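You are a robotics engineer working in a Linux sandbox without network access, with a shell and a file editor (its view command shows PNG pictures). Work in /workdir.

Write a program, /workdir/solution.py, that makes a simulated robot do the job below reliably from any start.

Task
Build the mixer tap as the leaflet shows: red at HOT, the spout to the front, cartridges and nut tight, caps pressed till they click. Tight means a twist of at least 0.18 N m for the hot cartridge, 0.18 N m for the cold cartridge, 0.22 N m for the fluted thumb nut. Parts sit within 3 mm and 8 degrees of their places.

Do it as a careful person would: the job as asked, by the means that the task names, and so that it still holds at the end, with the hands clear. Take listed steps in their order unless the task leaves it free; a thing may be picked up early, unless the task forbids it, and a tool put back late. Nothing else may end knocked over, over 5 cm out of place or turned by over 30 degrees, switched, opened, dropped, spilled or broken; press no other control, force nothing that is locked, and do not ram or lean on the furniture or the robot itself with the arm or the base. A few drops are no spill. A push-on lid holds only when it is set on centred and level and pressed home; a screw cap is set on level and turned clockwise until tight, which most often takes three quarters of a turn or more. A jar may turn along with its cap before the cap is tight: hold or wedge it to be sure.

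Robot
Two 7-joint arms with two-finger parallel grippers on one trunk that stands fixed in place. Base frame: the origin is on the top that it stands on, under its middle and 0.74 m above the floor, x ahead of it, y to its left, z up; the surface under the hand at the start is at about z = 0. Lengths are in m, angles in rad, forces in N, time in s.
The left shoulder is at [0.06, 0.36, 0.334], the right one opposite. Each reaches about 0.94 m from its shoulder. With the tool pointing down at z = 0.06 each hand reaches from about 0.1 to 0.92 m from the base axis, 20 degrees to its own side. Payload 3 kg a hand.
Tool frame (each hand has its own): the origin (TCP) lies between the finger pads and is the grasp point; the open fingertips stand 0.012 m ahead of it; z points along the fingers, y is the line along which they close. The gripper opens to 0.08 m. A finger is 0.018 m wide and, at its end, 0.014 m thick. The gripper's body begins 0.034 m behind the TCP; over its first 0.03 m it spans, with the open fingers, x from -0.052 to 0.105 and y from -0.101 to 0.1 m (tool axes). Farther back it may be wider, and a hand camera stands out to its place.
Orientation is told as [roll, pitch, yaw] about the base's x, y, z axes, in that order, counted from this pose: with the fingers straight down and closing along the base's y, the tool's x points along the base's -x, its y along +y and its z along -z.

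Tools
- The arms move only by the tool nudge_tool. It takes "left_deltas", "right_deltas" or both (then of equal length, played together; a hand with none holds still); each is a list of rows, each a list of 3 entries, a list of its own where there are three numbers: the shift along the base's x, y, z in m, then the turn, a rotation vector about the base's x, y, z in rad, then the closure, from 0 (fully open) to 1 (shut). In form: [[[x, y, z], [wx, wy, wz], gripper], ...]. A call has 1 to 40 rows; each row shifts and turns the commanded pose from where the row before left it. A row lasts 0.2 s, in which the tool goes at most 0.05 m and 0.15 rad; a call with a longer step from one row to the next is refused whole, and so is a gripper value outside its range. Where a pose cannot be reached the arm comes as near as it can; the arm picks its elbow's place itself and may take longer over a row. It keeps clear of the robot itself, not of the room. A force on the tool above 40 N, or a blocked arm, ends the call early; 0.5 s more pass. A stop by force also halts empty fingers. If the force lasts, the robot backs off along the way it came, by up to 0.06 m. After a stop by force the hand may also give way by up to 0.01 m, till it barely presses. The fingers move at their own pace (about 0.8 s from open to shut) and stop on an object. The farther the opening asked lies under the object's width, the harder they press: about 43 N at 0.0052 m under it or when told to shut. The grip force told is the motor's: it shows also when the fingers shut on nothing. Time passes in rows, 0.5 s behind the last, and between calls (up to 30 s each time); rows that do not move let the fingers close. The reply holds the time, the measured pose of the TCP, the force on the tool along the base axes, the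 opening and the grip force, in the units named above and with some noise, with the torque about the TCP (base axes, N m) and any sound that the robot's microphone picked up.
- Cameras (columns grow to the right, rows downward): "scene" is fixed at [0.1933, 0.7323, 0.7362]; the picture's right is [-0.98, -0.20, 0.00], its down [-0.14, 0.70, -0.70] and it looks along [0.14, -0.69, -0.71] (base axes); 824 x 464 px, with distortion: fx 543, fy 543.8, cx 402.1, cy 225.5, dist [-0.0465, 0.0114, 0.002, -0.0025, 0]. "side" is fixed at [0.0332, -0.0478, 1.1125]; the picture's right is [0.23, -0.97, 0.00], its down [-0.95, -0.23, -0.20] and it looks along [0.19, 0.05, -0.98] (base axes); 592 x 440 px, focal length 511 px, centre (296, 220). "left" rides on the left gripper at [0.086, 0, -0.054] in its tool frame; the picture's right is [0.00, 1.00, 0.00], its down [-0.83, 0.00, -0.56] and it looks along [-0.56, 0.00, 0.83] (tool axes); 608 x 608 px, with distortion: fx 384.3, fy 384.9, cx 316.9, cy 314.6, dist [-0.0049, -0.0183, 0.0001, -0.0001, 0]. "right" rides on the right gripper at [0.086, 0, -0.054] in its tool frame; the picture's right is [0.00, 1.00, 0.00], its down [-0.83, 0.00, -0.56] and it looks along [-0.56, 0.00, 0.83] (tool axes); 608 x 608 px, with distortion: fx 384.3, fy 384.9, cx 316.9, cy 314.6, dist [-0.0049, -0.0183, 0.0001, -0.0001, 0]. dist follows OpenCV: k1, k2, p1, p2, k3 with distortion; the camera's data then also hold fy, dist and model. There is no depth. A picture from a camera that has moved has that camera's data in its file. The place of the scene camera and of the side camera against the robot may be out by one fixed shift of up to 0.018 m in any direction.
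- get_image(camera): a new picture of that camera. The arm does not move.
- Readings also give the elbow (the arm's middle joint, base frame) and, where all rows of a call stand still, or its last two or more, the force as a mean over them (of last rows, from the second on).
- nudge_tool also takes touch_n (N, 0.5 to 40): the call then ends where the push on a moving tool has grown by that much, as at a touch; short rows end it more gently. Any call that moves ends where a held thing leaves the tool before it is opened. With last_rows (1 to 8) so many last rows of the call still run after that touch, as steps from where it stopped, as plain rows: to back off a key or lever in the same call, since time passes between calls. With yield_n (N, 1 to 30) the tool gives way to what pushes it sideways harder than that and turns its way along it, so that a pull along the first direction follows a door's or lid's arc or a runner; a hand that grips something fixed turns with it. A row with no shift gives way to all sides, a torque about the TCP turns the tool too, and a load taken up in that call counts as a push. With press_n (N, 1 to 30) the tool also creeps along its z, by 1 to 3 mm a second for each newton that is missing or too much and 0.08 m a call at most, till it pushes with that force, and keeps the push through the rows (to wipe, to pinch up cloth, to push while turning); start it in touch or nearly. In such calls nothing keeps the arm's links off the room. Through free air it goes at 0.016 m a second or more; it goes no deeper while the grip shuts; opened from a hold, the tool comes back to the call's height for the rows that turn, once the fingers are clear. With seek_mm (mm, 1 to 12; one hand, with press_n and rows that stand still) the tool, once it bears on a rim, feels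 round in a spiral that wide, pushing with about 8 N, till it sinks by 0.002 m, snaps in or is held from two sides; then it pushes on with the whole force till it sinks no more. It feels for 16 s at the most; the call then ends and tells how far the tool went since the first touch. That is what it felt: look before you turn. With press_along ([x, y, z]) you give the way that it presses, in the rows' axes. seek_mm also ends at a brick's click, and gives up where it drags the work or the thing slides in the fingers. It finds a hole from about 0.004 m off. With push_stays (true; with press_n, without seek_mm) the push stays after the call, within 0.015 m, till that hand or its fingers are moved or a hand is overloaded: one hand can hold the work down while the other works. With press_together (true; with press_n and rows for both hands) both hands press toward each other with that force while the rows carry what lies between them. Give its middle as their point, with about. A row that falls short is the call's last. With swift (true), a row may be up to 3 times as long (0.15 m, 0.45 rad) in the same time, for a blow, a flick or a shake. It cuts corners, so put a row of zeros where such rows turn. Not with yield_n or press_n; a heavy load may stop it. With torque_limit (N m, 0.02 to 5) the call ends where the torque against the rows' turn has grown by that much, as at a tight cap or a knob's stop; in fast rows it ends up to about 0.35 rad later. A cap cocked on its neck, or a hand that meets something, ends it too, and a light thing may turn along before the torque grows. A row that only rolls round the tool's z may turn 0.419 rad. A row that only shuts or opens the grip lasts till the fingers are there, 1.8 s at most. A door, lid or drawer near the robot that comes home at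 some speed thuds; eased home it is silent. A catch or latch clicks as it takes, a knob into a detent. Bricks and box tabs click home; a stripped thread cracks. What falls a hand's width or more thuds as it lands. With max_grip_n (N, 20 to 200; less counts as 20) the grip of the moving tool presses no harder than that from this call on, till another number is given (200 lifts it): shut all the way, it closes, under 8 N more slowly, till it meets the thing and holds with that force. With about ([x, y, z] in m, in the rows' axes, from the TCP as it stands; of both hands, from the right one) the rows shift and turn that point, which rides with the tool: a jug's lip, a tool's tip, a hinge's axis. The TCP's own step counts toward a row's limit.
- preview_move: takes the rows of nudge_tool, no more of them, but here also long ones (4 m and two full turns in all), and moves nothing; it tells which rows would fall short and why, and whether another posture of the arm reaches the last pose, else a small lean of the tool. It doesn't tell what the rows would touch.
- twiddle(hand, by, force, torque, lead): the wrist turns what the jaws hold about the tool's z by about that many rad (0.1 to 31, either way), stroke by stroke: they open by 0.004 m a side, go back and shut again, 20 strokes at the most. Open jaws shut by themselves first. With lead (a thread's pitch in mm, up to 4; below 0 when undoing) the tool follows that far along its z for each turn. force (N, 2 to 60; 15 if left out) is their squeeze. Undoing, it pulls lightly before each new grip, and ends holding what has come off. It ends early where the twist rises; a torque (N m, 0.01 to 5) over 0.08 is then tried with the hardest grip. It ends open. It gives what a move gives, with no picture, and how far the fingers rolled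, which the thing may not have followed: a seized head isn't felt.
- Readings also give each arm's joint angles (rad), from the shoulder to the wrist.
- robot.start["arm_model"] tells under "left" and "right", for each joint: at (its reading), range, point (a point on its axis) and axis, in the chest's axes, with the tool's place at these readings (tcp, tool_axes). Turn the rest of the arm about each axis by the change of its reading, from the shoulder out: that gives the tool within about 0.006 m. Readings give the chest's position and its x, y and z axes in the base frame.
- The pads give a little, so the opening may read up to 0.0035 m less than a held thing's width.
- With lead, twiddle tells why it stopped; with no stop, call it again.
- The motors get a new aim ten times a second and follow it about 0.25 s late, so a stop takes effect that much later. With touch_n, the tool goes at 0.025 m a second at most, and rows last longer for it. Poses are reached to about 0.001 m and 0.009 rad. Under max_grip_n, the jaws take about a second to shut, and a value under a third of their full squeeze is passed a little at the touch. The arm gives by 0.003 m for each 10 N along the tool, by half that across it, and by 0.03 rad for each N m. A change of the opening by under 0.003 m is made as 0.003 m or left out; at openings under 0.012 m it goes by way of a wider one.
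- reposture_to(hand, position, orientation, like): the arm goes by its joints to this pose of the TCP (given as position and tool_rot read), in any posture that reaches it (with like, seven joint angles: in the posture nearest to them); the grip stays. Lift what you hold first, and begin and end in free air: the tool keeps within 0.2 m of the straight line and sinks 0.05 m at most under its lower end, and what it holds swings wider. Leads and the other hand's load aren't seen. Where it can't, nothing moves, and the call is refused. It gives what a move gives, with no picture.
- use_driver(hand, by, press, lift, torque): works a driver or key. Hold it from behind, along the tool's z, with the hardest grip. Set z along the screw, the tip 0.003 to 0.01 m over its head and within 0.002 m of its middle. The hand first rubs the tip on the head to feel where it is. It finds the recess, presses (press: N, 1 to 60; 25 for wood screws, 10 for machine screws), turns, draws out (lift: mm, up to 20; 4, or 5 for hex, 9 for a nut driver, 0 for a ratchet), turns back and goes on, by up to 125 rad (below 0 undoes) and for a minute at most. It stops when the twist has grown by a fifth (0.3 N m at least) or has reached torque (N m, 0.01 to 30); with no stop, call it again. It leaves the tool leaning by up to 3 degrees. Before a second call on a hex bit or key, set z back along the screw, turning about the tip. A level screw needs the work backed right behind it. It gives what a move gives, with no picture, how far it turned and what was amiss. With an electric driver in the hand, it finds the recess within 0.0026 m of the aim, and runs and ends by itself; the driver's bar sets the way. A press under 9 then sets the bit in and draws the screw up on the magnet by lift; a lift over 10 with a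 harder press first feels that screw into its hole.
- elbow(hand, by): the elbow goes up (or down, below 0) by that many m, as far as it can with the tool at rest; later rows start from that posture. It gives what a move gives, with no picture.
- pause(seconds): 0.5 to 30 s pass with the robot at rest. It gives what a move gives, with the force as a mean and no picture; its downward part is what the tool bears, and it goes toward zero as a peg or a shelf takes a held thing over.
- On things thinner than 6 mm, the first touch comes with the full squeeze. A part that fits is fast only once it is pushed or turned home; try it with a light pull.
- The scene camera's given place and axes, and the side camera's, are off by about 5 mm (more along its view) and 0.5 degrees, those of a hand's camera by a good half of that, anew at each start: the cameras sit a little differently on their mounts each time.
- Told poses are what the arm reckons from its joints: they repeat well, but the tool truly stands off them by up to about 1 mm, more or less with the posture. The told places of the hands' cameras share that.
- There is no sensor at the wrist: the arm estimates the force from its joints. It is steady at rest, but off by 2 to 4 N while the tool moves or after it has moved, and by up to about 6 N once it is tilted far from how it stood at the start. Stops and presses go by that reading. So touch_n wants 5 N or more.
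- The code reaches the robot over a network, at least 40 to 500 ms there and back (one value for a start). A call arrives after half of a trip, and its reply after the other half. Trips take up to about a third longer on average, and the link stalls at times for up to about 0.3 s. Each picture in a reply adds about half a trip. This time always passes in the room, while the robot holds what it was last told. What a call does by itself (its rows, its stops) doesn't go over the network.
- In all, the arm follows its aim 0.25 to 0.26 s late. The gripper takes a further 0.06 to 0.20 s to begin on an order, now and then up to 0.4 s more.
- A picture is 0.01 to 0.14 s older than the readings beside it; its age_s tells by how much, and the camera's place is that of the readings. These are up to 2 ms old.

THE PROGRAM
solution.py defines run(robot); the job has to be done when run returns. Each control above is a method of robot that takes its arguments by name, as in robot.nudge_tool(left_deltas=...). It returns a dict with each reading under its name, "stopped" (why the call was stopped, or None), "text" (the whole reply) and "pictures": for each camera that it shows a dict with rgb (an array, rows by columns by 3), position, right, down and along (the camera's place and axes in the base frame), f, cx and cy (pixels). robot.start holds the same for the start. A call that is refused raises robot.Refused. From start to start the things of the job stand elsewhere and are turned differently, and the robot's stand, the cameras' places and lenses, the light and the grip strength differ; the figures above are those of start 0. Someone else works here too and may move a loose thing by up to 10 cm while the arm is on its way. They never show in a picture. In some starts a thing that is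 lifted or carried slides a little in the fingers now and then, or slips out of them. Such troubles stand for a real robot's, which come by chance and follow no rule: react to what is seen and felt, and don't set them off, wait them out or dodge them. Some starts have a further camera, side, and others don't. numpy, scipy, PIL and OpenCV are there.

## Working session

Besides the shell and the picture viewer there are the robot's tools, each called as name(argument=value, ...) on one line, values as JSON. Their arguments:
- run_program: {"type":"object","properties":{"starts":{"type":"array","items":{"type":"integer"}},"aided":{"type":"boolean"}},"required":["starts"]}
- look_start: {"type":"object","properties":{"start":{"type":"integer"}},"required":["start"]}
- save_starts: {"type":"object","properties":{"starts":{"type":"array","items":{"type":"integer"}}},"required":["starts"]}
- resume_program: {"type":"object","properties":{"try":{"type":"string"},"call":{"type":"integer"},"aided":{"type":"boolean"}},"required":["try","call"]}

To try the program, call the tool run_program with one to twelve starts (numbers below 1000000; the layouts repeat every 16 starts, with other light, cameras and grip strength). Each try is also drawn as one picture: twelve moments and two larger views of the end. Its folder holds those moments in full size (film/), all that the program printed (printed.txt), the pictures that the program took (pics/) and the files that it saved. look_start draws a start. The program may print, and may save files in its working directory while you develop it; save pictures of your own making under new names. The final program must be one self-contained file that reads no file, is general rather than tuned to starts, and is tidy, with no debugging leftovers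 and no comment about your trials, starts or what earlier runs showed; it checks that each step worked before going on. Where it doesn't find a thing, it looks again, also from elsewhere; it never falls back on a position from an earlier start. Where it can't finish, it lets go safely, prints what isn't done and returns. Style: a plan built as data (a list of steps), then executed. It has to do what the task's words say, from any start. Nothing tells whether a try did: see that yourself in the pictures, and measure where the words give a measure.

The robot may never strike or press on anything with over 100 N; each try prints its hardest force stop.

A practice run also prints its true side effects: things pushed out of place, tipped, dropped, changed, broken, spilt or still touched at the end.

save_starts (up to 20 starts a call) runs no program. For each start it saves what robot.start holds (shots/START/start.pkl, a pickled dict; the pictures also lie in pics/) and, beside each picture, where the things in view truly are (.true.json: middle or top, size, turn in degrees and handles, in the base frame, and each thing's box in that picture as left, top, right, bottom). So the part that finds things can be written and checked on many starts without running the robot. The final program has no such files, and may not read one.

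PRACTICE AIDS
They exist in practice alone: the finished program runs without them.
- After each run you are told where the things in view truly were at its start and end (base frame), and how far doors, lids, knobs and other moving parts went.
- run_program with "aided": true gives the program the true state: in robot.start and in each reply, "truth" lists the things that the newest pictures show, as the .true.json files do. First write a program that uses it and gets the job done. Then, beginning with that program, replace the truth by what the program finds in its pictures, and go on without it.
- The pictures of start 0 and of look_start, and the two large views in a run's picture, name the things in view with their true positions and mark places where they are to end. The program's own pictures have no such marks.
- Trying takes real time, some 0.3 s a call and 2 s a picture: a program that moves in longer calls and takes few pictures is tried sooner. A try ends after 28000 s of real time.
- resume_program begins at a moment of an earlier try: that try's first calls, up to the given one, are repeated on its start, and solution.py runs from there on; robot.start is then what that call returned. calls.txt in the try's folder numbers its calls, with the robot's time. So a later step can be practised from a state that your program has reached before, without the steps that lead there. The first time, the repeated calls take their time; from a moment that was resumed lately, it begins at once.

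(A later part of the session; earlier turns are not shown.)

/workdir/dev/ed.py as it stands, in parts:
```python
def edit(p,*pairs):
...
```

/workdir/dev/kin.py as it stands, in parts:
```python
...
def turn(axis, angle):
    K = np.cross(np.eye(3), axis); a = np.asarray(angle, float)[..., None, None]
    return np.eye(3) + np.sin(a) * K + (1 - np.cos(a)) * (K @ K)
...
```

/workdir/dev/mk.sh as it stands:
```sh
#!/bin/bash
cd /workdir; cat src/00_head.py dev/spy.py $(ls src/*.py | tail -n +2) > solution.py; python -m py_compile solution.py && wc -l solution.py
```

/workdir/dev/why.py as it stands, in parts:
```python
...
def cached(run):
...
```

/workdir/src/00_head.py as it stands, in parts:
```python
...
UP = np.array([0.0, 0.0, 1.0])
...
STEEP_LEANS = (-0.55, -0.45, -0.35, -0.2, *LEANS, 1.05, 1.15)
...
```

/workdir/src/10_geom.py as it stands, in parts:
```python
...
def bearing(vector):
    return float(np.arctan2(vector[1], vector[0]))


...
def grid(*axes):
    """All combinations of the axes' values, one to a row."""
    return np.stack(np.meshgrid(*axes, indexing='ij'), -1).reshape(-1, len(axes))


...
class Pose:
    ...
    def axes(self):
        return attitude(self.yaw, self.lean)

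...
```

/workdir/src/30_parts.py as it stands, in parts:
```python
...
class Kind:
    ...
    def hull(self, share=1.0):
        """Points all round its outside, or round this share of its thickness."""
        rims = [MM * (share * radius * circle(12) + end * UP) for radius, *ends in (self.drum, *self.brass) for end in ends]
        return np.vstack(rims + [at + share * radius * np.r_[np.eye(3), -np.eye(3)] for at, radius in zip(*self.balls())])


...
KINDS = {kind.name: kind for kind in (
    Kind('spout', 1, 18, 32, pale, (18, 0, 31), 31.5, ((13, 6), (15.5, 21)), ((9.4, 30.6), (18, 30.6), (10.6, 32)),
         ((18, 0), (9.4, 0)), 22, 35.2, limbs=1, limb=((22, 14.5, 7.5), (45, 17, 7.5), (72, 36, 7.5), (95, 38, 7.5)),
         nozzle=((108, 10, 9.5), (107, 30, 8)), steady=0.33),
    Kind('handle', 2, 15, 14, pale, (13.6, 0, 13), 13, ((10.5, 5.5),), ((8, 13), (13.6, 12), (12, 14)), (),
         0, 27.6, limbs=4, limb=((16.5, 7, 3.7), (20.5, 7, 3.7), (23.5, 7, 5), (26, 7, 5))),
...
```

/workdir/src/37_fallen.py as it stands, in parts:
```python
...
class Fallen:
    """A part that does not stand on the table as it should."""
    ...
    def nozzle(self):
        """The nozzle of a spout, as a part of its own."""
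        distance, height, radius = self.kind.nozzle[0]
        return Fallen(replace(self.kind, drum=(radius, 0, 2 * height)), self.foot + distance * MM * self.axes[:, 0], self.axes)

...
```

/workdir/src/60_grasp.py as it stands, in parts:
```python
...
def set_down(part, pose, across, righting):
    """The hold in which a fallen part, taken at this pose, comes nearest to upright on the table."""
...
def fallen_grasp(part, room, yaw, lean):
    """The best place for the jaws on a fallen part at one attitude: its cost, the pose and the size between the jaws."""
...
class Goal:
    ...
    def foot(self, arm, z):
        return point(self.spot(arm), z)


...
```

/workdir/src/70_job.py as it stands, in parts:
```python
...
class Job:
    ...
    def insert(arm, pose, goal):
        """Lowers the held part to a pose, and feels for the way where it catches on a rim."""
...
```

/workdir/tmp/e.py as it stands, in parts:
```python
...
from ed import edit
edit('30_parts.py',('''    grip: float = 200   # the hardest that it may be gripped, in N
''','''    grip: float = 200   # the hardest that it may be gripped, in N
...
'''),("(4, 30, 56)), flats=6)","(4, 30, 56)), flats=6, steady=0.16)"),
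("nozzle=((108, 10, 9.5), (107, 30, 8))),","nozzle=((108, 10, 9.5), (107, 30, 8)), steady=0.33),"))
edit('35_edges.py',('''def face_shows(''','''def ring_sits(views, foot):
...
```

```bash
cd /workdir && cat > tmp/q11.py <<'E'
import sys,re; sys.path.insert(0,'dev')
from why import *
job=cached('039_start5'); job.room.parts=[]; job.room.racks=[]
k=KINDS['spout']; axes=turn([0,1,0],np.pi/2)@turn(UP,np.pi/2-0.075)
p=Fallen(k,np.array([0.45,-0.25,0.0]),axes); p.foot[2]=-(k.hull()@axes.T)[:,2].min(); job.room.parts=[p]
print(p.foot, p.nozzle().middle, p.tilt)
for g in (p.nozzle(),p):
  for yaw,lean in grid(bearing(p.axes[:,2])+np.array([0,np.pi]),STEEP_LEANS):
    r=fallen_grasp(g,job.room,yaw,lean)
    if r:
        h=set_down(p,r[1],r[2],True)
        print(round(yaw,2),lean,round(r[0],2),((r[1].at-p.foot)@p.axes*1e3).round(),r[2], 'down',round(h.lean,2),round(h.tilt,2))
    else: print(round(yaw,2),lean,None)
E
OMP_NUM_THREADS=1 python tmp/q11.py
```

```text
[ 0.45  -0.25   0.018] [ 0.46  -0.142  0.01 ] 1.5707963267948966
0.0 -0.55 None
0.0 -0.45 0.37 [107.   7.  10.] 0.018970322359313674 down -0.45 1.57
0.0 -0.35 0.27 [108.   6.   5.] 0.018970322359313674 down -0.45 1.47
0.0 -0.2 0.1 [108.   5.  12.] 0.018970322359313674 down -0.45 1.32
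0.0 0.0 0.09 [108.   4.  13.] 0.018970322359313674 down -0.5 1.07
0.0 0.2 0.14 [108.   5.   8.] 0.018970322359313674 down -0.5 0.87
0.0 0.35 0.44 [108.   6.   7.] 0.018970322359313674 down -0.5 0.72
0.0 0.5 0.89 [107.   7.   7.] 0.018970322359313674 down -0.45 0.62
0.0 0.65 1.44 [107.   7.   6.] 0.018970322359313674 down -0.45 0.47
0.0 0.8 1.9 [107.   7.   5.] 0.018970322359313674 down -0.3 0.47
0.0 0.92 2.4 [107.  10.   6.] 0.018970322359313674 down -0.3 0.35
0.0 1.05 None
0.0 1.15 None
3.14 -0.55 None
3.14 -0.45 0.7 [108.   7.   7.] 0.018970322359313674 down 0.65 0.47
3.14 -0.35 0.44 [108.   6.   7.] 0.018970322359313674 down 0.8 0.42
3.14 -0.2 0.14 [108.   5.   8.] 0.018970322359313674 down 0.9 0.47
3.14 0.0 0.09 [108.   4.  13.] 0.018970322359313674 down 1.0 0.57
3.14 0.2 0.1 [108.   5.  12.] 0.018970322359313674 down 1.0 0.77
3.14 0.35 0.27 [108.   6.   5.] 0.018970322359313674 down 0.95 0.97
3.14 0.5 0.52 [108.   7.   6.] 0.018970322359313674 down 0.95 1.12
3.14 0.65 0.67 [108.   7.   9.] 0.018970322359313674 down 0.95 1.27
3.14 0.8 0.79 [108.   6.  10.] 0.018970322359313674 down 0.9 1.47
3.14 0.92 0.9 [108.   6.   9.] 0.018970322359313674 down 0.92 1.57
3.14 1.05 None
3.14 1.15 None
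0.0 -0.55 2.41 [-1.  9. 31.] 0.035943768680804844 down -0.55 1.57
0.0 -0.45 2.31 [-0.  2. 34.] 0.035943768680804844 down -0.5 1.52
0.0 -0.35 2.12 [-1.  8. 32.] 0.035943768680804844 down -0.55 1.37
0.0 -0.2 2.03 [ 0. -1. 34.] 0.035943768680804844 down -0.55 1.22
0.0 0.0 2.07 [-0.  0. -3.] 0.035943768680804844 down -0.45 1.12
0.0 0.2 2.04 [-0.  6. -2.] 0.035943768680804844 down -0.5 0.87
0.0 0.35 2.25 [-0.  2. -3.] 0.035943768680804844 down -0.35 0.87
0.0 0.5 2.42 [-0.  5. -2.] 0.035943768680804844 down -0.35 0.72
0.0 0.65 2.58 [-1. 10.  2.] 0.035943768680804844 down -0.45 0.47
0.0 0.8 None
0.0 0.92 2.62 [-1.  7. 37.] 0.035943768680804844 down -0.55 0.1
0.0 1.05 None
0.0 1.15 None
3.14 -0.55 2.52 [-1.  9.  0.] 0.035943768680804844 down 0.5 0.52
3.14 -0.45 2.35 [-0.  4. -3.] 0.035943768680804844 down 0.35 0.77
3.14 -0.35 2.25 [-0.  2. -3.] 0.035943768680804844 down 0.35 0.87
3.14 -0.2 2.04 [-0.  6. -2.] 0.035943768680804844 down 0.75 0.62
3.14 0.0 2.07 [-0.  0. -3.] 0.035943768680804844 down 0.6 0.97
3.14 0.2 2.03 [ 0. -1. 34.] 0.035943768680804844 down 1.15 0.62
3.14 0.35 2.12 [-1.  8. 32.] 0.035943768680804844 down 1.15 0.77
3.14 0.5 2.32 [-1.  9. 31.] 0.035943768680804844 down 1.15 0.92
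3.14 0.65 2.5 [-0.  6. 33.] 0.035943768680804844 down 1.15 1.07
3.14 0.8 None
3.14 0.92 2.63 [-1.  8. -5.] 0.035943768680804844 down 1.05 1.44
3.14 1.05 None
3.14 1.15 None
```

```bash
cd /workdir && python - <<'E'
import sys; sys.path.insert(0,'dev')
from ed import edit
edit('30_parts.py',("nozzle=((108, 10, 9.5), (107, 30, 8)), steady=0.33)","nozzle=((108, 10, 9.5), (107, 30, 8)))"))
E
OMP_NUM_THREADS=1 python tmp/q10.py spout "hot cartridge" bell nut "red cap" bush handle; cat dev/inject.py; cat src/75_steps.py src/80_plan.py
```

```text
spout c3.8 yaw 3.1 lean -0.35 z 16 in part [108.   6.   7.] down 0.80 tilt 0.42 ['l', 'r']
spout c3.9 yaw 3.1 lean -0.20 z 15 in part [108.   5.   8.] down 0.90 tilt 0.47 ['l', 'r']
spout c4.5 yaw 3.1 lean -0.45 z 17 in part [108.   7.   7.] down 0.65 tilt 0.47 ['l', 'r']
spout c5.3 yaw 0.0 lean 0.65 z 17 in part [107.   7.   6.] down -0.45 tilt 0.47 ['l', 'r']
spout c5.4 yaw 0.0 lean 0.92 z 20 in part [107.  10.   6.] down -0.30 tilt 0.35 []
spout c5.8 yaw 0.0 lean 0.80 z 17 in part [107.   7.   5.] down -0.30 tilt 0.47 ['l', 'r']
0.7 s
hot cartridge c1.3 yaw 3.1 lean -0.45 z 17 in part [-4.  0. 17.] down 1.00 tilt 0.12 ['r']
hot cartridge c1.6 yaw 0.0 lean 0.92 z 16 in part [-3.  0. 17.] down -0.50 tilt 0.15 ['r']
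hot cartridge c2.1 yaw 3.1 lean -0.55 z 24 in part [-11.   0.  19.] down 1.00 tilt 0.02 ['r']
0.4 s
bell c0.8 yaw 3.1 lean -0.45 z 21 in part [-1.  0. 21.] down 1.05 tilt 0.07 ['r']
bell c0.9 yaw 3.1 lean -0.55 z 24 in part [-4.  0. 25.] down 1.00 tilt 0.02 ['r']
bell c1.1 yaw 0.0 lean 0.92 z 21 in part [-1.  0. 22.] down -0.55 tilt 0.10 ['r']
bell c1.1 yaw 3.1 lean -0.35 z 20 in part [-0.  0. 24.] down 1.10 tilt 0.12 ['r']
bell c1.3 yaw 0.0 lean 1.05 z 25 in part [-5.  0. 23.] down -0.55 tilt 0.03 ['r']
bell c2.0 yaw 0.0 lean 0.80 z 21 in part [-1.  0. 22.] down -0.55 tilt 0.22 ['r']
bell c2.2 yaw 3.1 lean -0.20 z 19 in part [ 1.  0. 23.] down 1.10 tilt 0.27 ['l', 'r']
0.4 s
nut c1.8 yaw 0.0 lean 0.92 z 18 in part [-2.  0. 10.] down -0.45 tilt 0.20 ['r']
nut c1.9 yaw 3.1 lean -0.45 z 17 in part [-1.  0. 10.] down 0.90 tilt 0.22 ['r']
nut c2.3 yaw 0.0 lean 1.05 z 25 in part [-8.  0. 10.] down -0.40 tilt 0.12 ['r']
nut c2.3 yaw 3.1 lean -0.55 z 24 in part [-8.  0.  9.] down 0.85 tilt 0.17 ['r']
nut c2.7 yaw 3.1 lean -0.35 z 18 in part [-1.  0.  9.] down 0.90 tilt 0.32 ['l', 'r']
nut c2.7 yaw 0.0 lean 0.80 z 18 in part [-1.  0.  9.] down -0.45 tilt 0.32 ['r']
nut c3.8 yaw 3.1 lean -0.20 z 16 in part [0. 0. 8.] down 0.90 tilt 0.47 ['l', 'r']
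0.4 s
red cap c2.7 yaw 3.1 lean -0.35 z 16 in part [-5.  0.  8.] down 0.90 tilt 0.32 ['l', 'r']
red cap c2.9 yaw 0.0 lean 0.80 z 16 in part [-5.  0.  8.] down -0.45 tilt 0.32 ['r']
red cap c3.1 yaw 3.1 lean -0.45 z 16 in part [-5.  0.  8.] down 0.75 tilt 0.37 ['r']
red cap c3.5 yaw 0.0 lean 0.92 z 16 in part [-5.  0.  7.] down -0.25 tilt 0.40 ['r']
red cap c3.8 yaw 3.1 lean -0.20 z 15 in part [-4.  0.  7.] down 0.90 tilt 0.47 ['l', 'r']
red cap c4.0 yaw 0.0 lean 0.65 z 17 in part [-6.  0.  7.] down -0.45 tilt 0.47 ['r']
0.4 s
bush c2.8 yaw 3.1 lean -0.45 z 16 in part [-9.  0.  9.] down 0.85 tilt 0.27 ['r']
bush c2.8 yaw 0.0 lean 0.92 z 17 in part [-9.  0. 11.] down -0.45 tilt 0.20 ['r']
bush c3.7 yaw 0.0 lean 0.80 z 17 in part [-9.  0. 10.] down -0.45 tilt 0.32 ['r']
bush c3.9 yaw 3.1 lean -0.20 z 15 in part [-7.  0.  8.] down 0.90 tilt 0.47 ['l', 'r']
bush c4.7 yaw 0.0 lean 0.65 z 16 in part [-9.  0.  9.] down -0.45 tilt 0.47 ['r']
0.4 s
handle c1.6 yaw 0.0 lean 1.15 z 31 in part [ 0.  0. 10.] down -0.25 tilt 0.17 ['r']
handle c2.0 yaw 0.0 lean 1.05 z 31 in part [-0.  0. 10.] down -0.30 tilt 0.22 ['r']
handle c2.2 yaw 0.0 lean 0.92 z 33 in part [-2.  0.  9.] down -0.40 tilt 0.25 ['r']
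handle c2.7 yaw 3.1 lean -0.35 z 32 in part [-1.  0.  7.] down 0.90 tilt 0.32 ['l', 'r']
handle c2.7 yaw 3.1 lean -0.45 z 32 in part [-1.  0.  7.] down 0.80 tilt 0.32 ['r']
handle c2.7 yaw 3.1 lean -0.55 z 32 in part [-1.  0.  7.] down 0.70 tilt 0.32 ['r']
handle c2.7 yaw 0.0 lean 0.80 z 32 in part [-1.  0.  8.] down -0.45 tilt 0.32 ['r']
0.7 s


class Butter(Spy):
    "Practice only: opens the jaws for a moment in the middle of some carries."
    P = 0.3; KINDS = None
    def __init__(s, robot):
        super().__init__(robot); s.job = None; s.done = set()
        s.rng = np.random.default_rng(int(abs(robot.start['pictures']['scene']['position'][0]) * 1e7) % 100000)
    def nudge_tool(s, **kw):
        call = _Spy.__getattr__(s, 'nudge_tool')
        key = next(k for k in kw if k.endswith('_deltas')); rows = kw[key]; step = len(s.job.room.fitted)
        arm = s.job.arms[0]
        if s.tag.startswith('carry') and arm.hold and len(rows) > 5 and len(kw) == 1 and step not in s.done:
            s.done.add(step)
            if s.rng.random() < s.P and (not s.KINDS or arm.hold.kind.name in s.KINDS):
                k = int(s.rng.integers(1, len(rows) - 2))
                g = max(0.0, 1 - (float(arm.read('width')) + 0.008) / 0.08)
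                call(**{key: (rows[:k] + [[r[0], r[1], g] for r in rows[k:k + 3]])[:40]})
                note(s.job, 'drop', arm.hold.kind.name, k, len(rows))
                print('dropped', arm.hold.kind.name, end='; ')
                return call(**{key: [arm.row()]})
        return call(**kw)


_Job = Job
def Job(robot):
    robot.job = _Job(robot)
    return robot.job
_Spy = Spy
def run(robot, _run=run):
    global Spy
    Spy = lambda r: Butter(r)
    _run(robot)
# ---------------------------------------------------------------- the steps

@dataclass(frozen=True)
class Survey:
    def __str__(self):
        return 'find the board and the parts'

    def do(self, job):
        job.room.settle_round(job.find_board())
        job.survey()
        job.search()


@dataclass(frozen=True)
class Fit:
    """Takes a part and sets it on a seat. Heights are those of its foot, in mm."""
    part: str
    seat: str
    entry: float
    caught: float
    home: float
    push: float = 0
    yaw: float = 0

    def __str__(self):
        return f'set the {self.part} on the {self.seat} seat'

    def do(self, job):
        kind = KINDS[self.part]
        count = kind.limbs or 18
        yaws = job.room.board.yaw + self.yaw + np.arange(count) * 2 * np.pi / count
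        goal = Goal(lambda arm: arm.board.seat(self.seat), self.entry * MM, self.caught * MM, self.home * MM, yaws, self.push)
        job.room.fitted[self.seat, self.home] = job.fallen_home(kind, self.seat, goal) or job.deliver(job.fetch(kind, goal), goal)
        tag(job, 'done ' + kind.name); job.arms[0].look()
        job.arms[0].leave()


@dataclass(frozen=True)
class Centre:
    """Pinches a seal together with its seat from two sides, so that it cannot stay caught on the seat's rim."""
    seat: str
    tips: float     # the height of the fingertips

    def __str__(self):
        return f'centre the seal on the {self.seat} seat'

    def do(self, job):
        seal = job.topmost()
        for yaw in job.room.board.yaw + np.radians([45, 135]):
            job.arms[0].leave()
            job.pinch(lambda arm: point(arm.board.seat(self.seat), self.tips * MM + FINGERTIPS), yaw, 46 * MM,
                      job.stack(self.seat), seal.kind.grip)
        tag(job, 'centred')
        sits = seal_sits(job.arms[0].look(), seal)
        job.arms[0].leave()
        if not sits:
            job.unseat('the seal does not sit as it should')


@dataclass(frozen=True)
class Tighten:
    """Screws the topmost part of a seat down until it is tight."""
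    seat: str
    grip: float     # the height of the grasp point over the part's foot
    home: float
    pitch: float
    torque: float

    def __str__(self):
        return f'tighten the part on the {self.seat} seat'

    @staticmethod
    def awkwardness(way):
        """The cost of a folded elbow, and of a wrist that has too little room for half a turn."""
        kinematics = way.arm.chain
        clockwise = -np.sign(kinematics.forward(way.joints)[3][6, 2])
        off_centre = way.joints[6] + clockwise * np.pi / 2 - (kinematics.low[6] + kinematics.high[6]) / 2
        return 5 * max(0, way.joints[3] - 2.6) + abs(off_centre)

    def screw(self, job, part, by):
        """Turns the part on by an angle, or off by one below 0. True where the twist rose to the torque."""
        count = part.kind.flats or 12
        way = job.stand_over(lambda arm: point(arm.board.seat(self.seat), part.foot[2] + self.grip * MM),
                             part.yaw + np.arange(count) * 2 * np.pi / count, (2 * part.kind.radius + 12) * MM,
                             job.stack(self.seat), self.awkwardness)
        arm = way.arm
        tag(job, 'tighten')
        job.refused.append(way)
        arm.glide(way.pose.moved(0.03 * UP), 0.02)
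        if not job.reach(arm, way.pose):
            raise Trouble(f'the hand does not come down round the {part.kind.name}')
        reply = arm.move('twiddle', hand=arm.side, by=by, force=20, torque=self.torque * (1 if by > 0 else 2),
                         lead=float(np.copysign(self.pitch, by)))
        arm.take_measured_pose()
        arm.opening = float(arm.read('width'))
        rolled = np.copysign(float(re.search(r'fingers rolled: (\S+)', reply['text'])[1]), by)
        part.foot[2] = max(self.home * MM, part.foot[2] - rolled / (2 * np.pi) * self.pitch * MM)
        note(job, 'twiddle', part.kind.name, rolled, part.foot[2], reply['stopped'])
        if arm.opening < way.opening - 5 * MM:
            arm.set_opening(way.opening)
        if 'passed its limit' in reply['text']:
            raise Trouble(f'the hand was stopped while turning the {part.kind.name}')
        job.refused.pop()
        arm.leave()
        return 'rose to the torque' in reply['text']

    def do(self, job):
        part, jams = job.topmost(), 0
        top = (self.home + part.kind.height) * MM
        for _ in range(20):
            if jams < 2 and self.screw(job, part, 3 * np.pi):
                height = job.touch_top(self.seat, top + 0.014, top - 3 * MM, 0.0)
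                job.arms[0].leave()
                note(job, 'gauge', part.kind.name, height and height - top)
                part.foot[2] = (height or top) - part.kind.height * MM
                if height and height < top + 1.8 * MM:
                    return
                jams += 1
        self.screw(job, part, -9.5 * np.pi)
        job.unseat(f'the {part.kind.name} does not come tight')


@dataclass(frozen=True)
class Press:
    """Presses the topmost part of a seat home with the fingertips."""
    seat: str
    opening: float
    home: float
    slack: float    # how far over its home it may end
    click: bool = False

    def __str__(self):
        return f'press the part on the {self.seat} seat home'

    def do(self, job):
        part = job.topmost()
        reach = (part.kind.height + 12) * MM
        way = job.stand_over(lambda arm: point(arm.board.seat(self.seat), self.home * MM + reach),
                             job.room.board.yaw + np.arange(8) * np.pi / 4, self.opening * MM, job.stack(self.seat))
        arm = way.arm
        tag(job, 'press ' + part.kind.name)
        arm.glide(way.pose.moved(0.02 * UP), 0.02)
        job.link.sounds.clear()
        for force in (6, 14, 27, 36):
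            arm.feel(way.pose.moved(-0.014 * UP), force, 2 * MM if force < 10 else 0.7 * MM)
            over = arm.read('position')[2] - way.pose.at[2]
            clicked = self.click and any('snap' in sound or 'click' in sound for sound in job.link.sounds)
            note(job, 'press', part.kind.name, self.home * MM + over, list(job.link.sounds), force)
            home = clicked or (abs(over) < self.slack * MM and force > (30 if self.click else 10))
            arm.glide(way.pose.moved((over + 2 * MM) * UP), 0.01)
            if home:
                break
        arm.leave()
        if not home:
            job.unseat(f'the {part.kind.name} does not go home')
        part.foot[2] = self.home * MM


@dataclass(frozen=True)
class Swivel:
    """Turns the spout on its post until it points to the front, or by some degrees to the left of it."""
    offset: float
    slack: float

    def __str__(self):
        return 'turn the spout to the front'

    def do(self, job):
        spout = next(part for part in job.stack('middle') if part.kind.name == 'spout')
        wanted = job.room.board.yaw + np.pi + np.radians(self.offset)
        tube = point(0.084 * heading(wanted), spout.foot[2] + 0.042)
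        for _ in range(4):
            arm = job.arms[0]
            tag(job, 'spout')
            views = arm.look_at(spout.foot + tube * [0.7, 0.7, 0.4], 0.2, 0, (0.6, 0.45, 0.75, 0.3))
            if not views:
                job.use(arm.other)
                continue
            seen = replace(spout, foot=point(arm.board.seat('middle'), spout.foot[2]), yaw=wanted)
            spout.yaw = refine(views[0], seen, yaw=0.5).yaw
            note(job, 'swivel', np.degrees(spout.yaw - wanted), self.offset)
            if abs(spout.yaw - wanted) < np.radians(self.slack):
                return
            job.pinch(lambda arm: point(arm.board.seat('middle'), 0) + tube, wanted, FULL_OPENING, [spout])
            job.arms[0].leave()
        raise Trouble('the spout does not turn to the front')


# ---------------------------------------------------------------- the plan

SIDES = ('hot', 'cold')
PLAN = [
    Survey(),
    *(Fit('flange', seat, entry=50.4, caught=29, home=24) for seat in SIDES),
    *(step for seat in SIDES for step in (
        Fit('seal', seat, entry=50.4, caught=48.8, home=46),
        Centre(seat, tips=42))),
    *(step for seat in SIDES for step in (
        Fit(f'{seat} cartridge', seat, entry=51, caught=48.5, home=45),
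        Tighten(seat, grip=27, home=41, pitch=1.5, torque=0.32))),
    *(Fit('bell', seat, entry=97.7, caught=39, home=34) for seat in SIDES),
    *(Fit('bush', seat, entry=97.7, caught=84, home=77) for seat in SIDES),
    *(step for seat in SIDES for step in (
        Fit('handle', seat, entry=97.7, caught=94, home=85, push=14),
        Press(seat, opening=13, home=77.4, slack=1))),
    *(step for seat, colour in zip(SIDES, ('red', 'blue')) for step in (
        Fit(f'{colour} cap', seat, entry=97.7, caught=95, home=93, push=10),
        Press(seat, opening=0, home=91.7, slack=0.6, click=True))),
    Fit('slip ring', 'middle', entry=93.6, caught=72, home=40),
    Fit('spout', 'middle', entry=93.6, caught=52, home=45, yaw=np.pi + np.radians(5)),
    Fit('slip ring', 'middle', entry=93.6, caught=81.5, home=77),
    Swivel(offset=5, slack=2),  # tightening the nut drags the spout back by about as much
    Fit('nut', 'middle', entry=93.6, caught=91.7, home=88.9),
    Tighten('middle', grip=15.5, home=82, pitch=1.25, torque=0.38),
    Swivel(offset=0, slack=4.5)]
TRIES = 8


def run(robot):
    robot = Spy(robot)
    job = Job(robot)
    number, troubles = 0, Counter()
    while number < len(PLAN) and max(troubles.values(), default=0) < TRIES:
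        step = PLAN[number]
        note(job, 'step', str(step))
        try:
            job.recover()
            step.do(job)
            job.refused.clear()
            number += 1
        except Trouble as trouble:
            print(f'While trying to {step}: {trouble}.')
            note(job, 'trouble', str(step), str(trouble))
            troubles[number] += trouble.weight
            number -= isinstance(trouble, Unseated)
    job.finish()
    print('Not done from ' + str(PLAN[number]) if number < len(PLAN) else 'The tap is built.')
    robot.close()
```

```bash
cd /workdir && bash dev/mk.sh; cat dev/inject.py >> solution.py; echo "Butter.P=0.6; Butter.KINDS=['spout','hot cartridge','cold cartridge']" >> solution.py; df -h /workdir | tail -1; ls
```

```text
2450 solution.py
/dev/vda        252G  4.9G   77G   6% /
__pycache__
dev
pics
runs
shots
solution.py
src
start0
tmp
```

run_program(starts=[1,9,13,14,22,28,3,5], aided=true)

```text
start 1: the program ran to its end; ended at 1064 s after 482 calls; force stops 0; side effects: none; picture: runs/041_start1/film.png
truly, at the start (base frame, m): wide flange middle [0.416, 0.026, 0.005], turned -61.0 degrees; seal ring middle [0.185, 0.449, 0.027], turned -78.0 degrees; bell shroud middle [0.293, 0.319, 0.022], turned 133.0 degrees; spindle bush middle [0.386, 0.534, 0.006], turned -176.0 degrees; cross handle middle [0.475, 0.321, 0.007], turned -102.0 degrees; slip ring middle [0.206, 0.343, 0.027], turned -78.0 degrees; wide flange middle [0.207, 0.019, 0.005], turned 70.0 degrees; seal ring middle [0.124, -0.1, 0.027], turned -109.0 degrees; bell shroud middle [0.442, -0.232, 0.022], turned -176.0 degrees; spindle bush middle [0.495, -0.135, 0.006], turned 115.0 degrees; cross handle middle [0.294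, -0.14, 0.007], turned -155.0 degrees; slip ring middle [0.089, -0.203, 0.027], turned -109.0 degrees; swivel spout middle [0.148, 0.17, 0.023], turned -173.0 degrees; hot cartridge middle [0.196, 0.396, 0.034], turned -78.0 degrees; index cap middle [0.283, 0.41, 0.006], turned -97.0 degrees; cold cartridge middle [0.106, -0.152, 0.034], turned -109.0 degrees
truly, at the end (base frame, m): wide flange middle [0.319, 0.148, 0.029], turned -22.0 degrees; seal ring middle [0.32, -0.008, 0.049], turned -180.0 degrees; bell shroud middle [0.293, 0.319, 0.022], turned 133.0 degrees; spindle bush middle [0.386, 0.534, 0.006], turned -176.0 degrees; cross handle middle [0.475, 0.321, 0.007], turned -102.0 degrees; slip ring middle [0.206, 0.343, 0.027], turned -78.0 degrees; wide flange middle [0.319, -0.008, 0.029], turned 150.0 degrees; seal ring middle [0.32, 0.148, 0.049], turned -60.0 degrees; bell shroud middle [0.442, -0.232, 0.022], turned -176.0 degrees; spindle bush middle [0.495, -0.135, 0.006], turned 115.0 degrees; cross handle middle [0.294, -0.14, 0.007], turned -155.0 degrees; slip ring middle [0.089, -0.203, 0.027], turned -109.0 degrees; swivel spout middle [0.148, 0.17, 0.023], turned -173.0 degrees; hot cartridge middle [0.209, 0.279, 0.012], turned 33.0 degrees; index cap middle [0.283, 0.41, 0.006], turned -97.0 degrees; cold cartridge middle [0.107, -0.152, 0.034], turned -109.0 degrees
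dropped hot cartridge; While trying to set the hot cartridge on the hot seat: the hot cartridge slipped out of the left hand.
While trying to set the hot cartridge on the hot seat: the right arm cannot reach down there.
While trying to set the hot cartridge on the hot seat: the jaws did not close on the hot cartridge as they should.
While trying to set the hot cartridge on the hot seat: no hot cartridge is to be seen.
While trying to set the hot cartridge on the hot seat: no hot cartridge is to be seen.
While trying to set the hot cartridge on the hot seat: no hot cartridge is to be seen.
While trying to set the hot cartridge on the hot seat: no hot cartridge is to be seen.
While trying to set the hot cartridge on the hot seat: no hot cartridge is to be seen.
While trying to set the hot cartridge on the hot seat: no hot cartridge is to be seen.
Not done from set the hot cartridge on the hot seat
real 912 cpu 246

start 9: the program ran to its end; ended at 1733 s after 689 calls; force stops 1, the hardest at 40 N; side effects: none; picture: runs/041_start9/film.png
truly, at the start (base frame, m): wide flange middle [0.38, 0.299, 0.005], turned 111.0 degrees; seal ring middle [0.252, 0.405, 0.027], turned -70.0 degrees; bell shroud middle [0.493, 0.202, 0.022], turned 119.0 degrees; spindle bush middle [0.478, 0.461, 0.006], turned -91.0 degrees; cross handle middle [0.053, 0.215, 0.007], turned -93.0 degrees; slip ring middle [0.289, 0.304, 0.027], turned -70.0 degrees; wide flange middle [0.158, 0.122, 0.005], turned -34.0 degrees; seal ring middle [0.277, -0.206, 0.027], turned -123.0 degrees; bell shroud middle [0.515, -0.243, 0.022], turned 115.0 degrees; spindle bush middle [0.469, -0.18, 0.006], turned 151.0 degrees; cross handle middle [0.489, -0.032, 0.007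], turned -111.0 degrees; slip ring middle [0.218, -0.297, 0.027], turned -123.0 degrees; swivel spout middle [0.257, 0.152, 0.023], turned -7.0 degrees; hot cartridge middle [0.271, 0.355, 0.034], turned -70.0 degrees; index cap middle [0.445, 0.304, 0.006], turned -52.0 degrees; cold cartridge middle [0.248, -0.251, 0.034], turned -123.0 degrees
truly, at the end (base frame, m): wide flange middle [0.37, 0.148, 0.029], turned 111.0 degrees; seal ring middle [0.37, 0.148, 0.049], turned -141.0 degrees; bell shroud middle [0.369, 0.149, 0.056], turned 98.0 degrees; spindle bush middle [0.37, 0.148, 0.083], turned -14.0 degrees; cross handle middle [0.37, -0.008, 0.084], turned -88.0 degrees; slip ring middle [0.369, 0.07, 0.043], turned -121.0 degrees; wide flange middle [0.37, -0.008, 0.029], turned -13.0 degrees; seal ring middle [0.37, -0.008, 0.049], turned -100.0 degrees; bell shroud middle [0.37, -0.008, 0.056], turned 137.0 degrees; spindle bush middle [0.37, -0.008, 0.083], turned 172.0 degrees; cross handle middle [0.37, 0.148, 0.084], turned -90.0 degrees; slip ring middle [0.371, 0.07, 0.079], turned -159.0 degrees; swivel spout middle [0.32, 0.067, 0.068], turned -87.0 degrees; hot cartridge middle [0.37, 0.148, 0.069], turned -158.0 degrees; index cap middle [0.37, 0.148, 0.098], turned -18.0 degrees; cold cartridge middle [0.37, -0.008, 0.069], turned -97.0 degrees
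dropped hot cartridge; While trying to set the hot cartridge on the hot seat: the hot cartridge slipped out of the left hand.
While trying to set the bush on the hot seat: the bush slipped out of the left hand.
dropped spout; While trying to set the spout on the middle seat: the spout slipped out of the right hand.
While trying to set the slip ring on the middle seat: the slip ring slipped out of the left hand.
The tap is built.
real 1363 cpu 127

start 13: the program ran to its end; ended at 1373 s after 580 calls; force stops 0; side effects: none; picture: runs/041_start13/film.png
truly, at the start (base frame, m): wide flange middle [0.52, -0.066, 0.005], turned -106.0 degrees; seal ring middle [0.091, 0.139, 0.027], turned -61.0 degrees; bell shroud middle [0.114, -0.074, 0.022], turned 33.0 degrees; spindle bush middle [0.417, 0.056, 0.006], turned -101.0 degrees; cross handle middle [0.358, 0.128, 0.007], turned -23.0 degrees; slip ring middle [0.143, 0.044, 0.027], turned -61.0 degrees; wide flange middle [0.378, -0.597, 0.005], turned -1.0 degrees; seal ring middle [0.247, -0.35, 0.027], turned -121.0 degrees; bell shroud middle [0.112, -0.159, 0.022], turned 53.0 degrees; spindle bush middle [0.461, -0.126, 0.006], turned 143.0 degrees; cross handle middle [0.526, -0.167, 0.007], turned 168.0 degrees; slip ring middle [0.193, -0.443, 0.027], turned -121.0 degrees; swivel spout middle [0.235, -0.042, 0.023], turned 5.0 degrees; hot cartridge middle [0.117, 0.092, 0.034], turned -61.0 degrees; index cap middle [0.365, 0.059, 0.006], turned -93.0 degrees; cold cartridge middle [0.22, -0.396, 0.034], turned -121.0 degrees
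truly, at the end (base frame, m): wide flange middle [0.369, -0.052, 0.029], turned -65.0 degrees; bell shroud middle [0.369, -0.052, 0.056], turned 13.0 degrees; cross handle middle [0.37, -0.053, 0.084], turned 0.0 degrees; slip ring middle [0.37, -0.13, 0.043], turned -42.0 degrees; wide flange middle [0.37, -0.209, 0.029], turned 59.0 degrees; seal ring middle [0.37, -0.052, 0.049], turned -101.0 degrees; bell shroud middle [0.369, -0.208, 0.056], turned -26.0 degrees; cross handle middle [0.37, -0.209, 0.084], turned 90.0 degrees; slip ring middle [0.371, -0.13, 0.079], turned -85.0 degrees; swivel spout middle [0.32, -0.133, 0.068], turned -87.0 degrees; hot cartridge middle [0.37, -0.052, 0.069], turned -16.0 degrees; index cap middle [0.37, -0.052, 0.098], turned -92.0 degrees; cold cartridge middle [0.37, -0.208, 0.069], turned -116.0 degrees; index cap middle [0.37, -0.208, 0.099], turned -2.0 degrees; fluted thumb nut middle [0.37, -0.13, 0.092], turned 174.0 degrees
While trying to set the flange on the hot seat: the flange is not where it was.
While trying to set the spout on the middle seat: the spout slipped out of the left hand.
The tap is built.
real 1190 cpu 91

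start 14: the program ran to its end; ended at 1486 s after 620 calls; force stops 1, the hardest at 40 N; side effects: none; picture: runs/041_start14/film.png
truly, at the start (base frame, m): wide flange middle [0.111, 0.19, 0.005], turned -9.0 degrees; seal ring middle [0.254, 0.228, 0.027], turned -87.0 degrees; bell shroud middle [0.128, -0.138, 0.022], turned 107.0 degrees; spindle bush middle [0.353, 0.273, 0.006], turned -100.0 degrees; cross handle middle [0.504, -0.074, 0.007], turned 67.0 degrees; slip ring middle [0.26, 0.12, 0.027], turned -87.0 degrees; wide flange middle [0.443, -0.544, 0.005], turned -131.0 degrees; seal ring middle [0.255, -0.295, 0.027], turned -75.0 degrees; bell shroud middle [0.484, -0.218, 0.022], turned -11.0 degrees; spindle bush middle [0.142, -0.204, 0.006], turned -54.0 degrees; cross handle middle [0.383, -0.376, 0.007], turned -72.0 degrees; slip ring middle [0.282, -0.399, 0.027], turned -75.0 degrees; swivel spout middle [0.244, -0.104, 0.023], turned -5.0 degrees; hot cartridge middle [0.257, 0.174, 0.034], turned -87.0 degrees; index cap middle [0.485, 0.133, 0.006], turned 83.0 degrees; cold cartridge middle [0.269, -0.347, 0.034], turned -75.0 degrees
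truly, at the end (base frame, m): wide flange middle [0.37, -0.052, 0.029], turned 71.0 degrees; seal ring middle [0.37, -0.208, 0.049], turned -138.0 degrees; bell shroud middle [0.37, -0.209, 0.056], turned 47.0 degrees; spindle bush middle [0.369, -0.208, 0.083], turned -139.0 degrees; cross handle middle [0.37, -0.053, 0.084], turned 90.0 degrees; slip ring middle [0.37, -0.13, 0.043], turned -62.0 degrees; wide flange middle [0.369, -0.208, 0.029], turned -112.0 degrees; seal ring middle [0.37, -0.052, 0.049], turned -99.0 degrees; bell shroud middle [0.369, -0.052, 0.056], turned -11.0 degrees; spindle bush middle [0.37, -0.052, 0.083], turned -115.0 degrees; cross handle middle [0.37, -0.207, 0.084], turned 1.0 degrees; slip ring middle [0.371, -0.13, 0.079], turned -45.0 degrees; swivel spout middle [0.32, -0.133, 0.068], turned -87.0 degrees; hot cartridge middle [0.37, -0.052, 0.069], turned -117.0 degrees; index cap middle [0.37, -0.052, 0.098], turned 103.0 degrees; cold cartridge middle [0.37, -0.208, 0.069], turned -57.0 degrees
dropped spout; While trying to set the spout on the middle seat: the spout slipped out of the right hand.
The tap is built.
real 1334 cpu 202

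start 22: the program ran to its end; ended at 2114 s after 893 calls; force stops 1, the hardest at 40 N; side effects: none; picture: runs/041_start22/film.png
truly, at the start (base frame, m): wide flange middle [0.089, -0.06, 0.005], turned 22.0 degrees; seal ring middle [0.262, 0.041, 0.027], turned -58.0 degrees; bell shroud middle [0.35, 0.212, 0.022], turned 37.0 degrees; spindle bush middle [0.396, 0.033, 0.006], turned 159.0 degrees; cross handle middle [0.154, 0.128, 0.007], turned -114.0 degrees; slip ring middle [0.319, -0.051, 0.027], turned -58.0 degrees; wide flange middle [0.509, -0.31, 0.005], turned 3.0 degrees; seal ring middle [0.145, -0.471, 0.027], turned -60.0 degrees; bell shroud middle [0.538, -0.496, 0.022], turned -91.0 degrees; spindle bush middle [0.295, -0.251, 0.006], turned 46.0 degrees; cross handle middle [0.494, -0.103, 0.007], turned -5.0 degrees; slip ring middle [0.199, -0.565, 0.027], turned -60.0 degrees; swivel spout middle [0.212, -0.244, 0.023], turned -23.0 degrees; hot cartridge middle [0.29, -0.005, 0.034], turned -58.0 degrees; index cap middle [0.275, 0.11, 0.006], turned 27.0 degrees; cold cartridge middle [0.172, -0.518, 0.034], turned -60.0 degrees
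truly, at the end (base frame, m): wide flange middle [0.369, -0.308, 0.029], turned 22.0 degrees; bell shroud middle [0.369, -0.152, 0.056], turned 18.0 degrees; cross handle middle [0.371, -0.309, 0.084], turned 0.0 degrees; slip ring middle [0.37, -0.231, 0.043], turned -133.0 degrees; wide flange middle [0.369, -0.152, 0.029], turned 30.0 degrees; seal ring middle [0.37, -0.308, 0.049], turned -20.0 degrees; bell shroud middle [0.369, -0.308, 0.056], turned -51.0 degrees; cross handle middle [0.37, -0.153, 0.084], turned 1.0 degrees; slip ring middle [0.371, -0.23, 0.079], turned 13.0 degrees; swivel spout middle [0.32, -0.233, 0.068], turned -88.0 degrees; hot cartridge middle [0.37, -0.152, 0.069], turned 25.0 degrees; index cap middle [0.37, -0.152, 0.098], turned 31.0 degrees; cold cartridge middle [0.37, -0.308, 0.069], turned -11.0 degrees; index cap middle [0.37, -0.308, 0.098], turned 115.0 degrees; fluted thumb nut middle [0.37, -0.23, 0.092], turned 35.0 degrees
While trying to set the flange on the hot seat: the flange slipped out of the right hand.
dropped hot cartridge; While trying to set the hot cartridge on the hot seat: the hot cartridge slipped out of the left hand.
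While trying to set the hot cartridge on the hot seat: the hot cartridge slipped out of the right hand.
While trying to set the hot cartridge on the hot seat: the jaws did not close on the hot cartridge as they should.
dropped cold cartridge; While trying to set the cold cartridge on the cold seat: the cold cartridge slipped out of the right hand.
While trying to set the slip ring on the middle seat: the slip ring is not where it was.
dropped spout; While trying to set the spout on the middle seat: the spout slipped out of the left hand.
The tap is built.
real 1824 cpu 345

start 28: the program ran to its end; ended at 1307 s after 574 calls; force stops 0; side effects: none; picture: runs/041_start28/film.png
truly, at the start (base frame, m): wide flange middle [0.182, 0.711, 0.005], turned 38.0 degrees; seal ring middle [0.197, 0.593, 0.027], turned -104.0 degrees; bell shroud middle [0.479, 0.618, 0.022], turned 31.0 degrees; spindle bush middle [0.479, 0.426, 0.006], turned -64.0 degrees; cross handle middle [0.377, 0.495, 0.007], turned -106.0 degrees; slip ring middle [0.17, 0.489, 0.027], turned -104.0 degrees; wide flange middle [0.4, 0.025, 0.005], turned -94.0 degrees; seal ring middle [0.174, 0.12, 0.027], turned -75.0 degrees; bell shroud middle [0.303, 0.012, 0.022], turned 165.0 degrees; spindle bush middle [0.417, 0.105, 0.006], turned -148.0 degrees; cross handle middle [0.224, -0.087, 0.007], turned 179.0 degrees; slip ring middle [0.202, 0.016, 0.027], turned -75.0 degrees; swivel spout middle [0.239, 0.348, 0.023], turned 179.0 degrees; hot cartridge middle [0.183, 0.541, 0.034], turned -104.0 degrees; index cap middle [0.308, 0.553, 0.006], turned -78.0 degrees; cold cartridge middle [0.188, 0.068, 0.034], turned -75.0 degrees
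truly, at the end (base frame, m): wide flange middle [0.37, 0.192, 0.029], turned -103.0 degrees; seal ring middle [0.37, 0.192, 0.049], turned 160.0 degrees; bell shroud middle [0.37, 0.348, 0.056], turned 176.0 degrees; cross handle middle [0.37, 0.348, 0.084], turned -179.0 degrees; wide flange middle [0.37, 0.348, 0.029], turned -73.0 degrees; seal ring middle [0.37, 0.348, 0.049], turned 100.0 degrees; bell shroud middle [0.37, 0.191, 0.056], turned -176.0 degrees; spindle bush middle [0.37, 0.192, 0.083], turned -148.0 degrees; cross handle middle [0.371, 0.192, 0.084], turned -180.0 degrees; slip ring middle [0.371, 0.27, 0.079], turned -84.0 degrees; swivel spout middle [0.32, 0.268, 0.068], turned -89.0 degrees; index cap middle [0.37, 0.348, 0.098], turned -118.0 degrees; cold cartridge middle [0.37, 0.192, 0.069], turned -56.0 degrees; index cap middle [0.37, 0.192, 0.098], turned 101.0 degrees; fluted thumb nut middle [0.37, 0.27, 0.092], turned 179.0 degrees
While trying to set the flange on the hot seat: the flange slipped out of the right hand.
The tap is built.
real 1084 cpu 87

start 3: the program ran to its end; ended at 1664 s after 656 calls; force stops 4, the hardest at 40 N; side effects: none; picture: runs/041_start3/film.png
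truly, at the start (base frame, m): wide flange middle [0.185, 0.187, 0.005], turned 76.0 degrees; seal ring middle [0.313, 0.402, 0.027], turned -110.0 degrees; bell shroud middle [0.388, 0.514, 0.022], turned -179.0 degrees; spindle bush middle [0.476, 0.382, 0.006], turned -124.0 degrees; cross handle middle [0.071, 0.174, 0.007], turned -68.0 degrees; slip ring middle [0.276, 0.301, 0.027], turned -110.0 degrees; wide flange middle [0.496, -0.331, 0.005], turned -117.0 degrees; seal ring middle [0.144, -0.079, 0.027], turned -106.0 degrees; bell shroud middle [0.487, -0.15, 0.022], turned -134.0 degrees; spindle bush middle [0.17, 0.012, 0.006], turned 124.0 degrees; cross handle middle [0.241, -0.387, 0.007], turned 109.0 degrees; slip ring middle [0.114, -0.183, 0.027], turned -106.0 degrees; swivel spout middle [0.273, 0.155, 0.023], turned -10.0 degrees; hot cartridge middle [0.294, 0.352, 0.034], turned -110.0 degrees; index cap middle [0.537, 0.289, 0.006], turned -66.0 degrees; cold cartridge middle [0.129, -0.131, 0.034], turned -106.0 degrees
truly, at the end (base frame, m): wide flange middle [0.37, 0.149, 0.029], turned 136.0 degrees; seal ring middle [0.37, 0.148, 0.049], turned 180.0 degrees; bell shroud middle [0.369, -0.008, 0.056], turned 121.0 degrees; spindle bush middle [0.37, -0.008, 0.083], turned -164.0 degrees; cross handle middle [0.37, 0.148, 0.084], turned -89.0 degrees; slip ring middle [0.369, 0.07, 0.043], turned -80.0 degrees; wide flange middle [0.369, -0.008, 0.029], turned -97.0 degrees; seal ring middle [0.37, -0.008, 0.049], turned -81.0 degrees; bell shroud middle [0.371, 0.148, 0.056], turned -114.0 degrees; spindle bush middle [0.37, 0.148, 0.084], turned 163.0 degrees; cross handle middle [0.37, -0.008, 0.084], turned 180.0 degrees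; slip ring middle [0.371, 0.07, 0.079], turned -144.0 degrees; swivel spout middle [0.32, 0.066, 0.068], turned -87.0 degrees; hot cartridge middle [0.37, 0.148, 0.069], turned 2.0 degrees; index cap middle [0.37, 0.148, 0.098], turned 133.0 degrees; cold cartridge middle [0.37, -0.008, 0.069], turned -115.0 degrees
dropped cold cartridge; While trying to set the cold cartridge on the cold seat: the cold cartridge slipped out of the right hand.
While trying to press the part on the hot seat home: the handle does not go home.
While trying to set the handle on the cold seat: the handle slipped out of the right hand.
dropped spout; While trying to set the spout on the middle seat: the spout slipped out of the right hand.
The tap is built.
real 1404 cpu 105

start 5: the program ran to its end; ended at 1850 s after 681 calls; force stops 0; side effects: none; picture: runs/041_start5/film.png
truly, at the start (base frame, m): wide flange middle [0.171, 0.204, 0.005], turned 156.0 degrees; seal ring middle [0.177, 0.513, 0.027], turned -80.0 degrees; bell shroud middle [0.61, 0.438, 0.022], turned -27.0 degrees; spindle bush middle [0.184, 0.317, 0.006], turned 105.0 degrees; cross handle middle [0.186, 0.625, 0.007], turned 39.0 degrees; slip ring middle [0.197, 0.407, 0.027], turned -80.0 degrees; wide flange middle [0.517, 0.111, 0.005], turned 136.0 degrees; seal ring middle [0.241, -0.081, 0.027], turned -93.0 degrees; bell shroud middle [0.368, -0.206, 0.022], turned 93.0 degrees; spindle bush middle [0.351, -0.11, 0.006], turned -149.0 degrees; cross handle middle [0.11, -0.024, 0.007], turned -108.0 degrees; slip ring middle [0.235, -0.189, 0.027], turned -93.0 degrees; swivel spout middle [0.261, 0.273, 0.023], turned -161.0 degrees; hot cartridge middle [0.187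, 0.46, 0.034], turned -80.0 degrees; index cap middle [0.464, 0.431, 0.006], turned 58.0 degrees; cold cartridge middle [0.238, -0.135, 0.034], turned -93.0 degrees
truly, at the end (base frame, m): wide flange middle [0.37, 0.092, 0.029], turned -164.0 degrees; seal ring middle [0.37, 0.248, 0.049], turned -99.0 degrees; bell shroud middle [0.37, 0.247, 0.056], turned -49.0 degrees; spindle bush middle [0.37, 0.092, 0.083], turned 65.0 degrees; cross handle middle [0.37, 0.092, 0.084], turned -90.0 degrees; slip ring middle [0.37, 0.169, 0.043], turned -103.0 degrees; wide flange middle [0.37, 0.248, 0.029], turned 156.0 degrees; seal ring middle [0.37, 0.092, 0.049], turned -60.0 degrees; bell shroud middle [0.369, 0.092, 0.056], turned 113.0 degrees; spindle bush middle [0.37, 0.248, 0.083], turned -128.0 degrees; cross handle middle [0.37, 0.249, 0.084], turned -179.0 degrees; slip ring middle [0.371, 0.169, 0.079], turned -44.0 degrees; swivel spout middle [0.32, 0.168, 0.068], turned -88.0 degrees; hot cartridge middle [0.37, 0.248, 0.069], turned -117.0 degrees; index cap middle [0.37, 0.248, 0.098], turned 19.0 degrees; cold cartridge middle [0.37, 0.092, 0.069], turned 123.0 degrees
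While trying to set the flange on the hot seat: the flange is not where it was.
dropped cold cartridge; While trying to set the cold cartridge on the cold seat: the cold cartridge slipped out of the left hand.
dropped spout; While trying to set the spout on the middle seat: the spout slipped out of the left hand.
The tap is built.
real 1443 cpu 122
```

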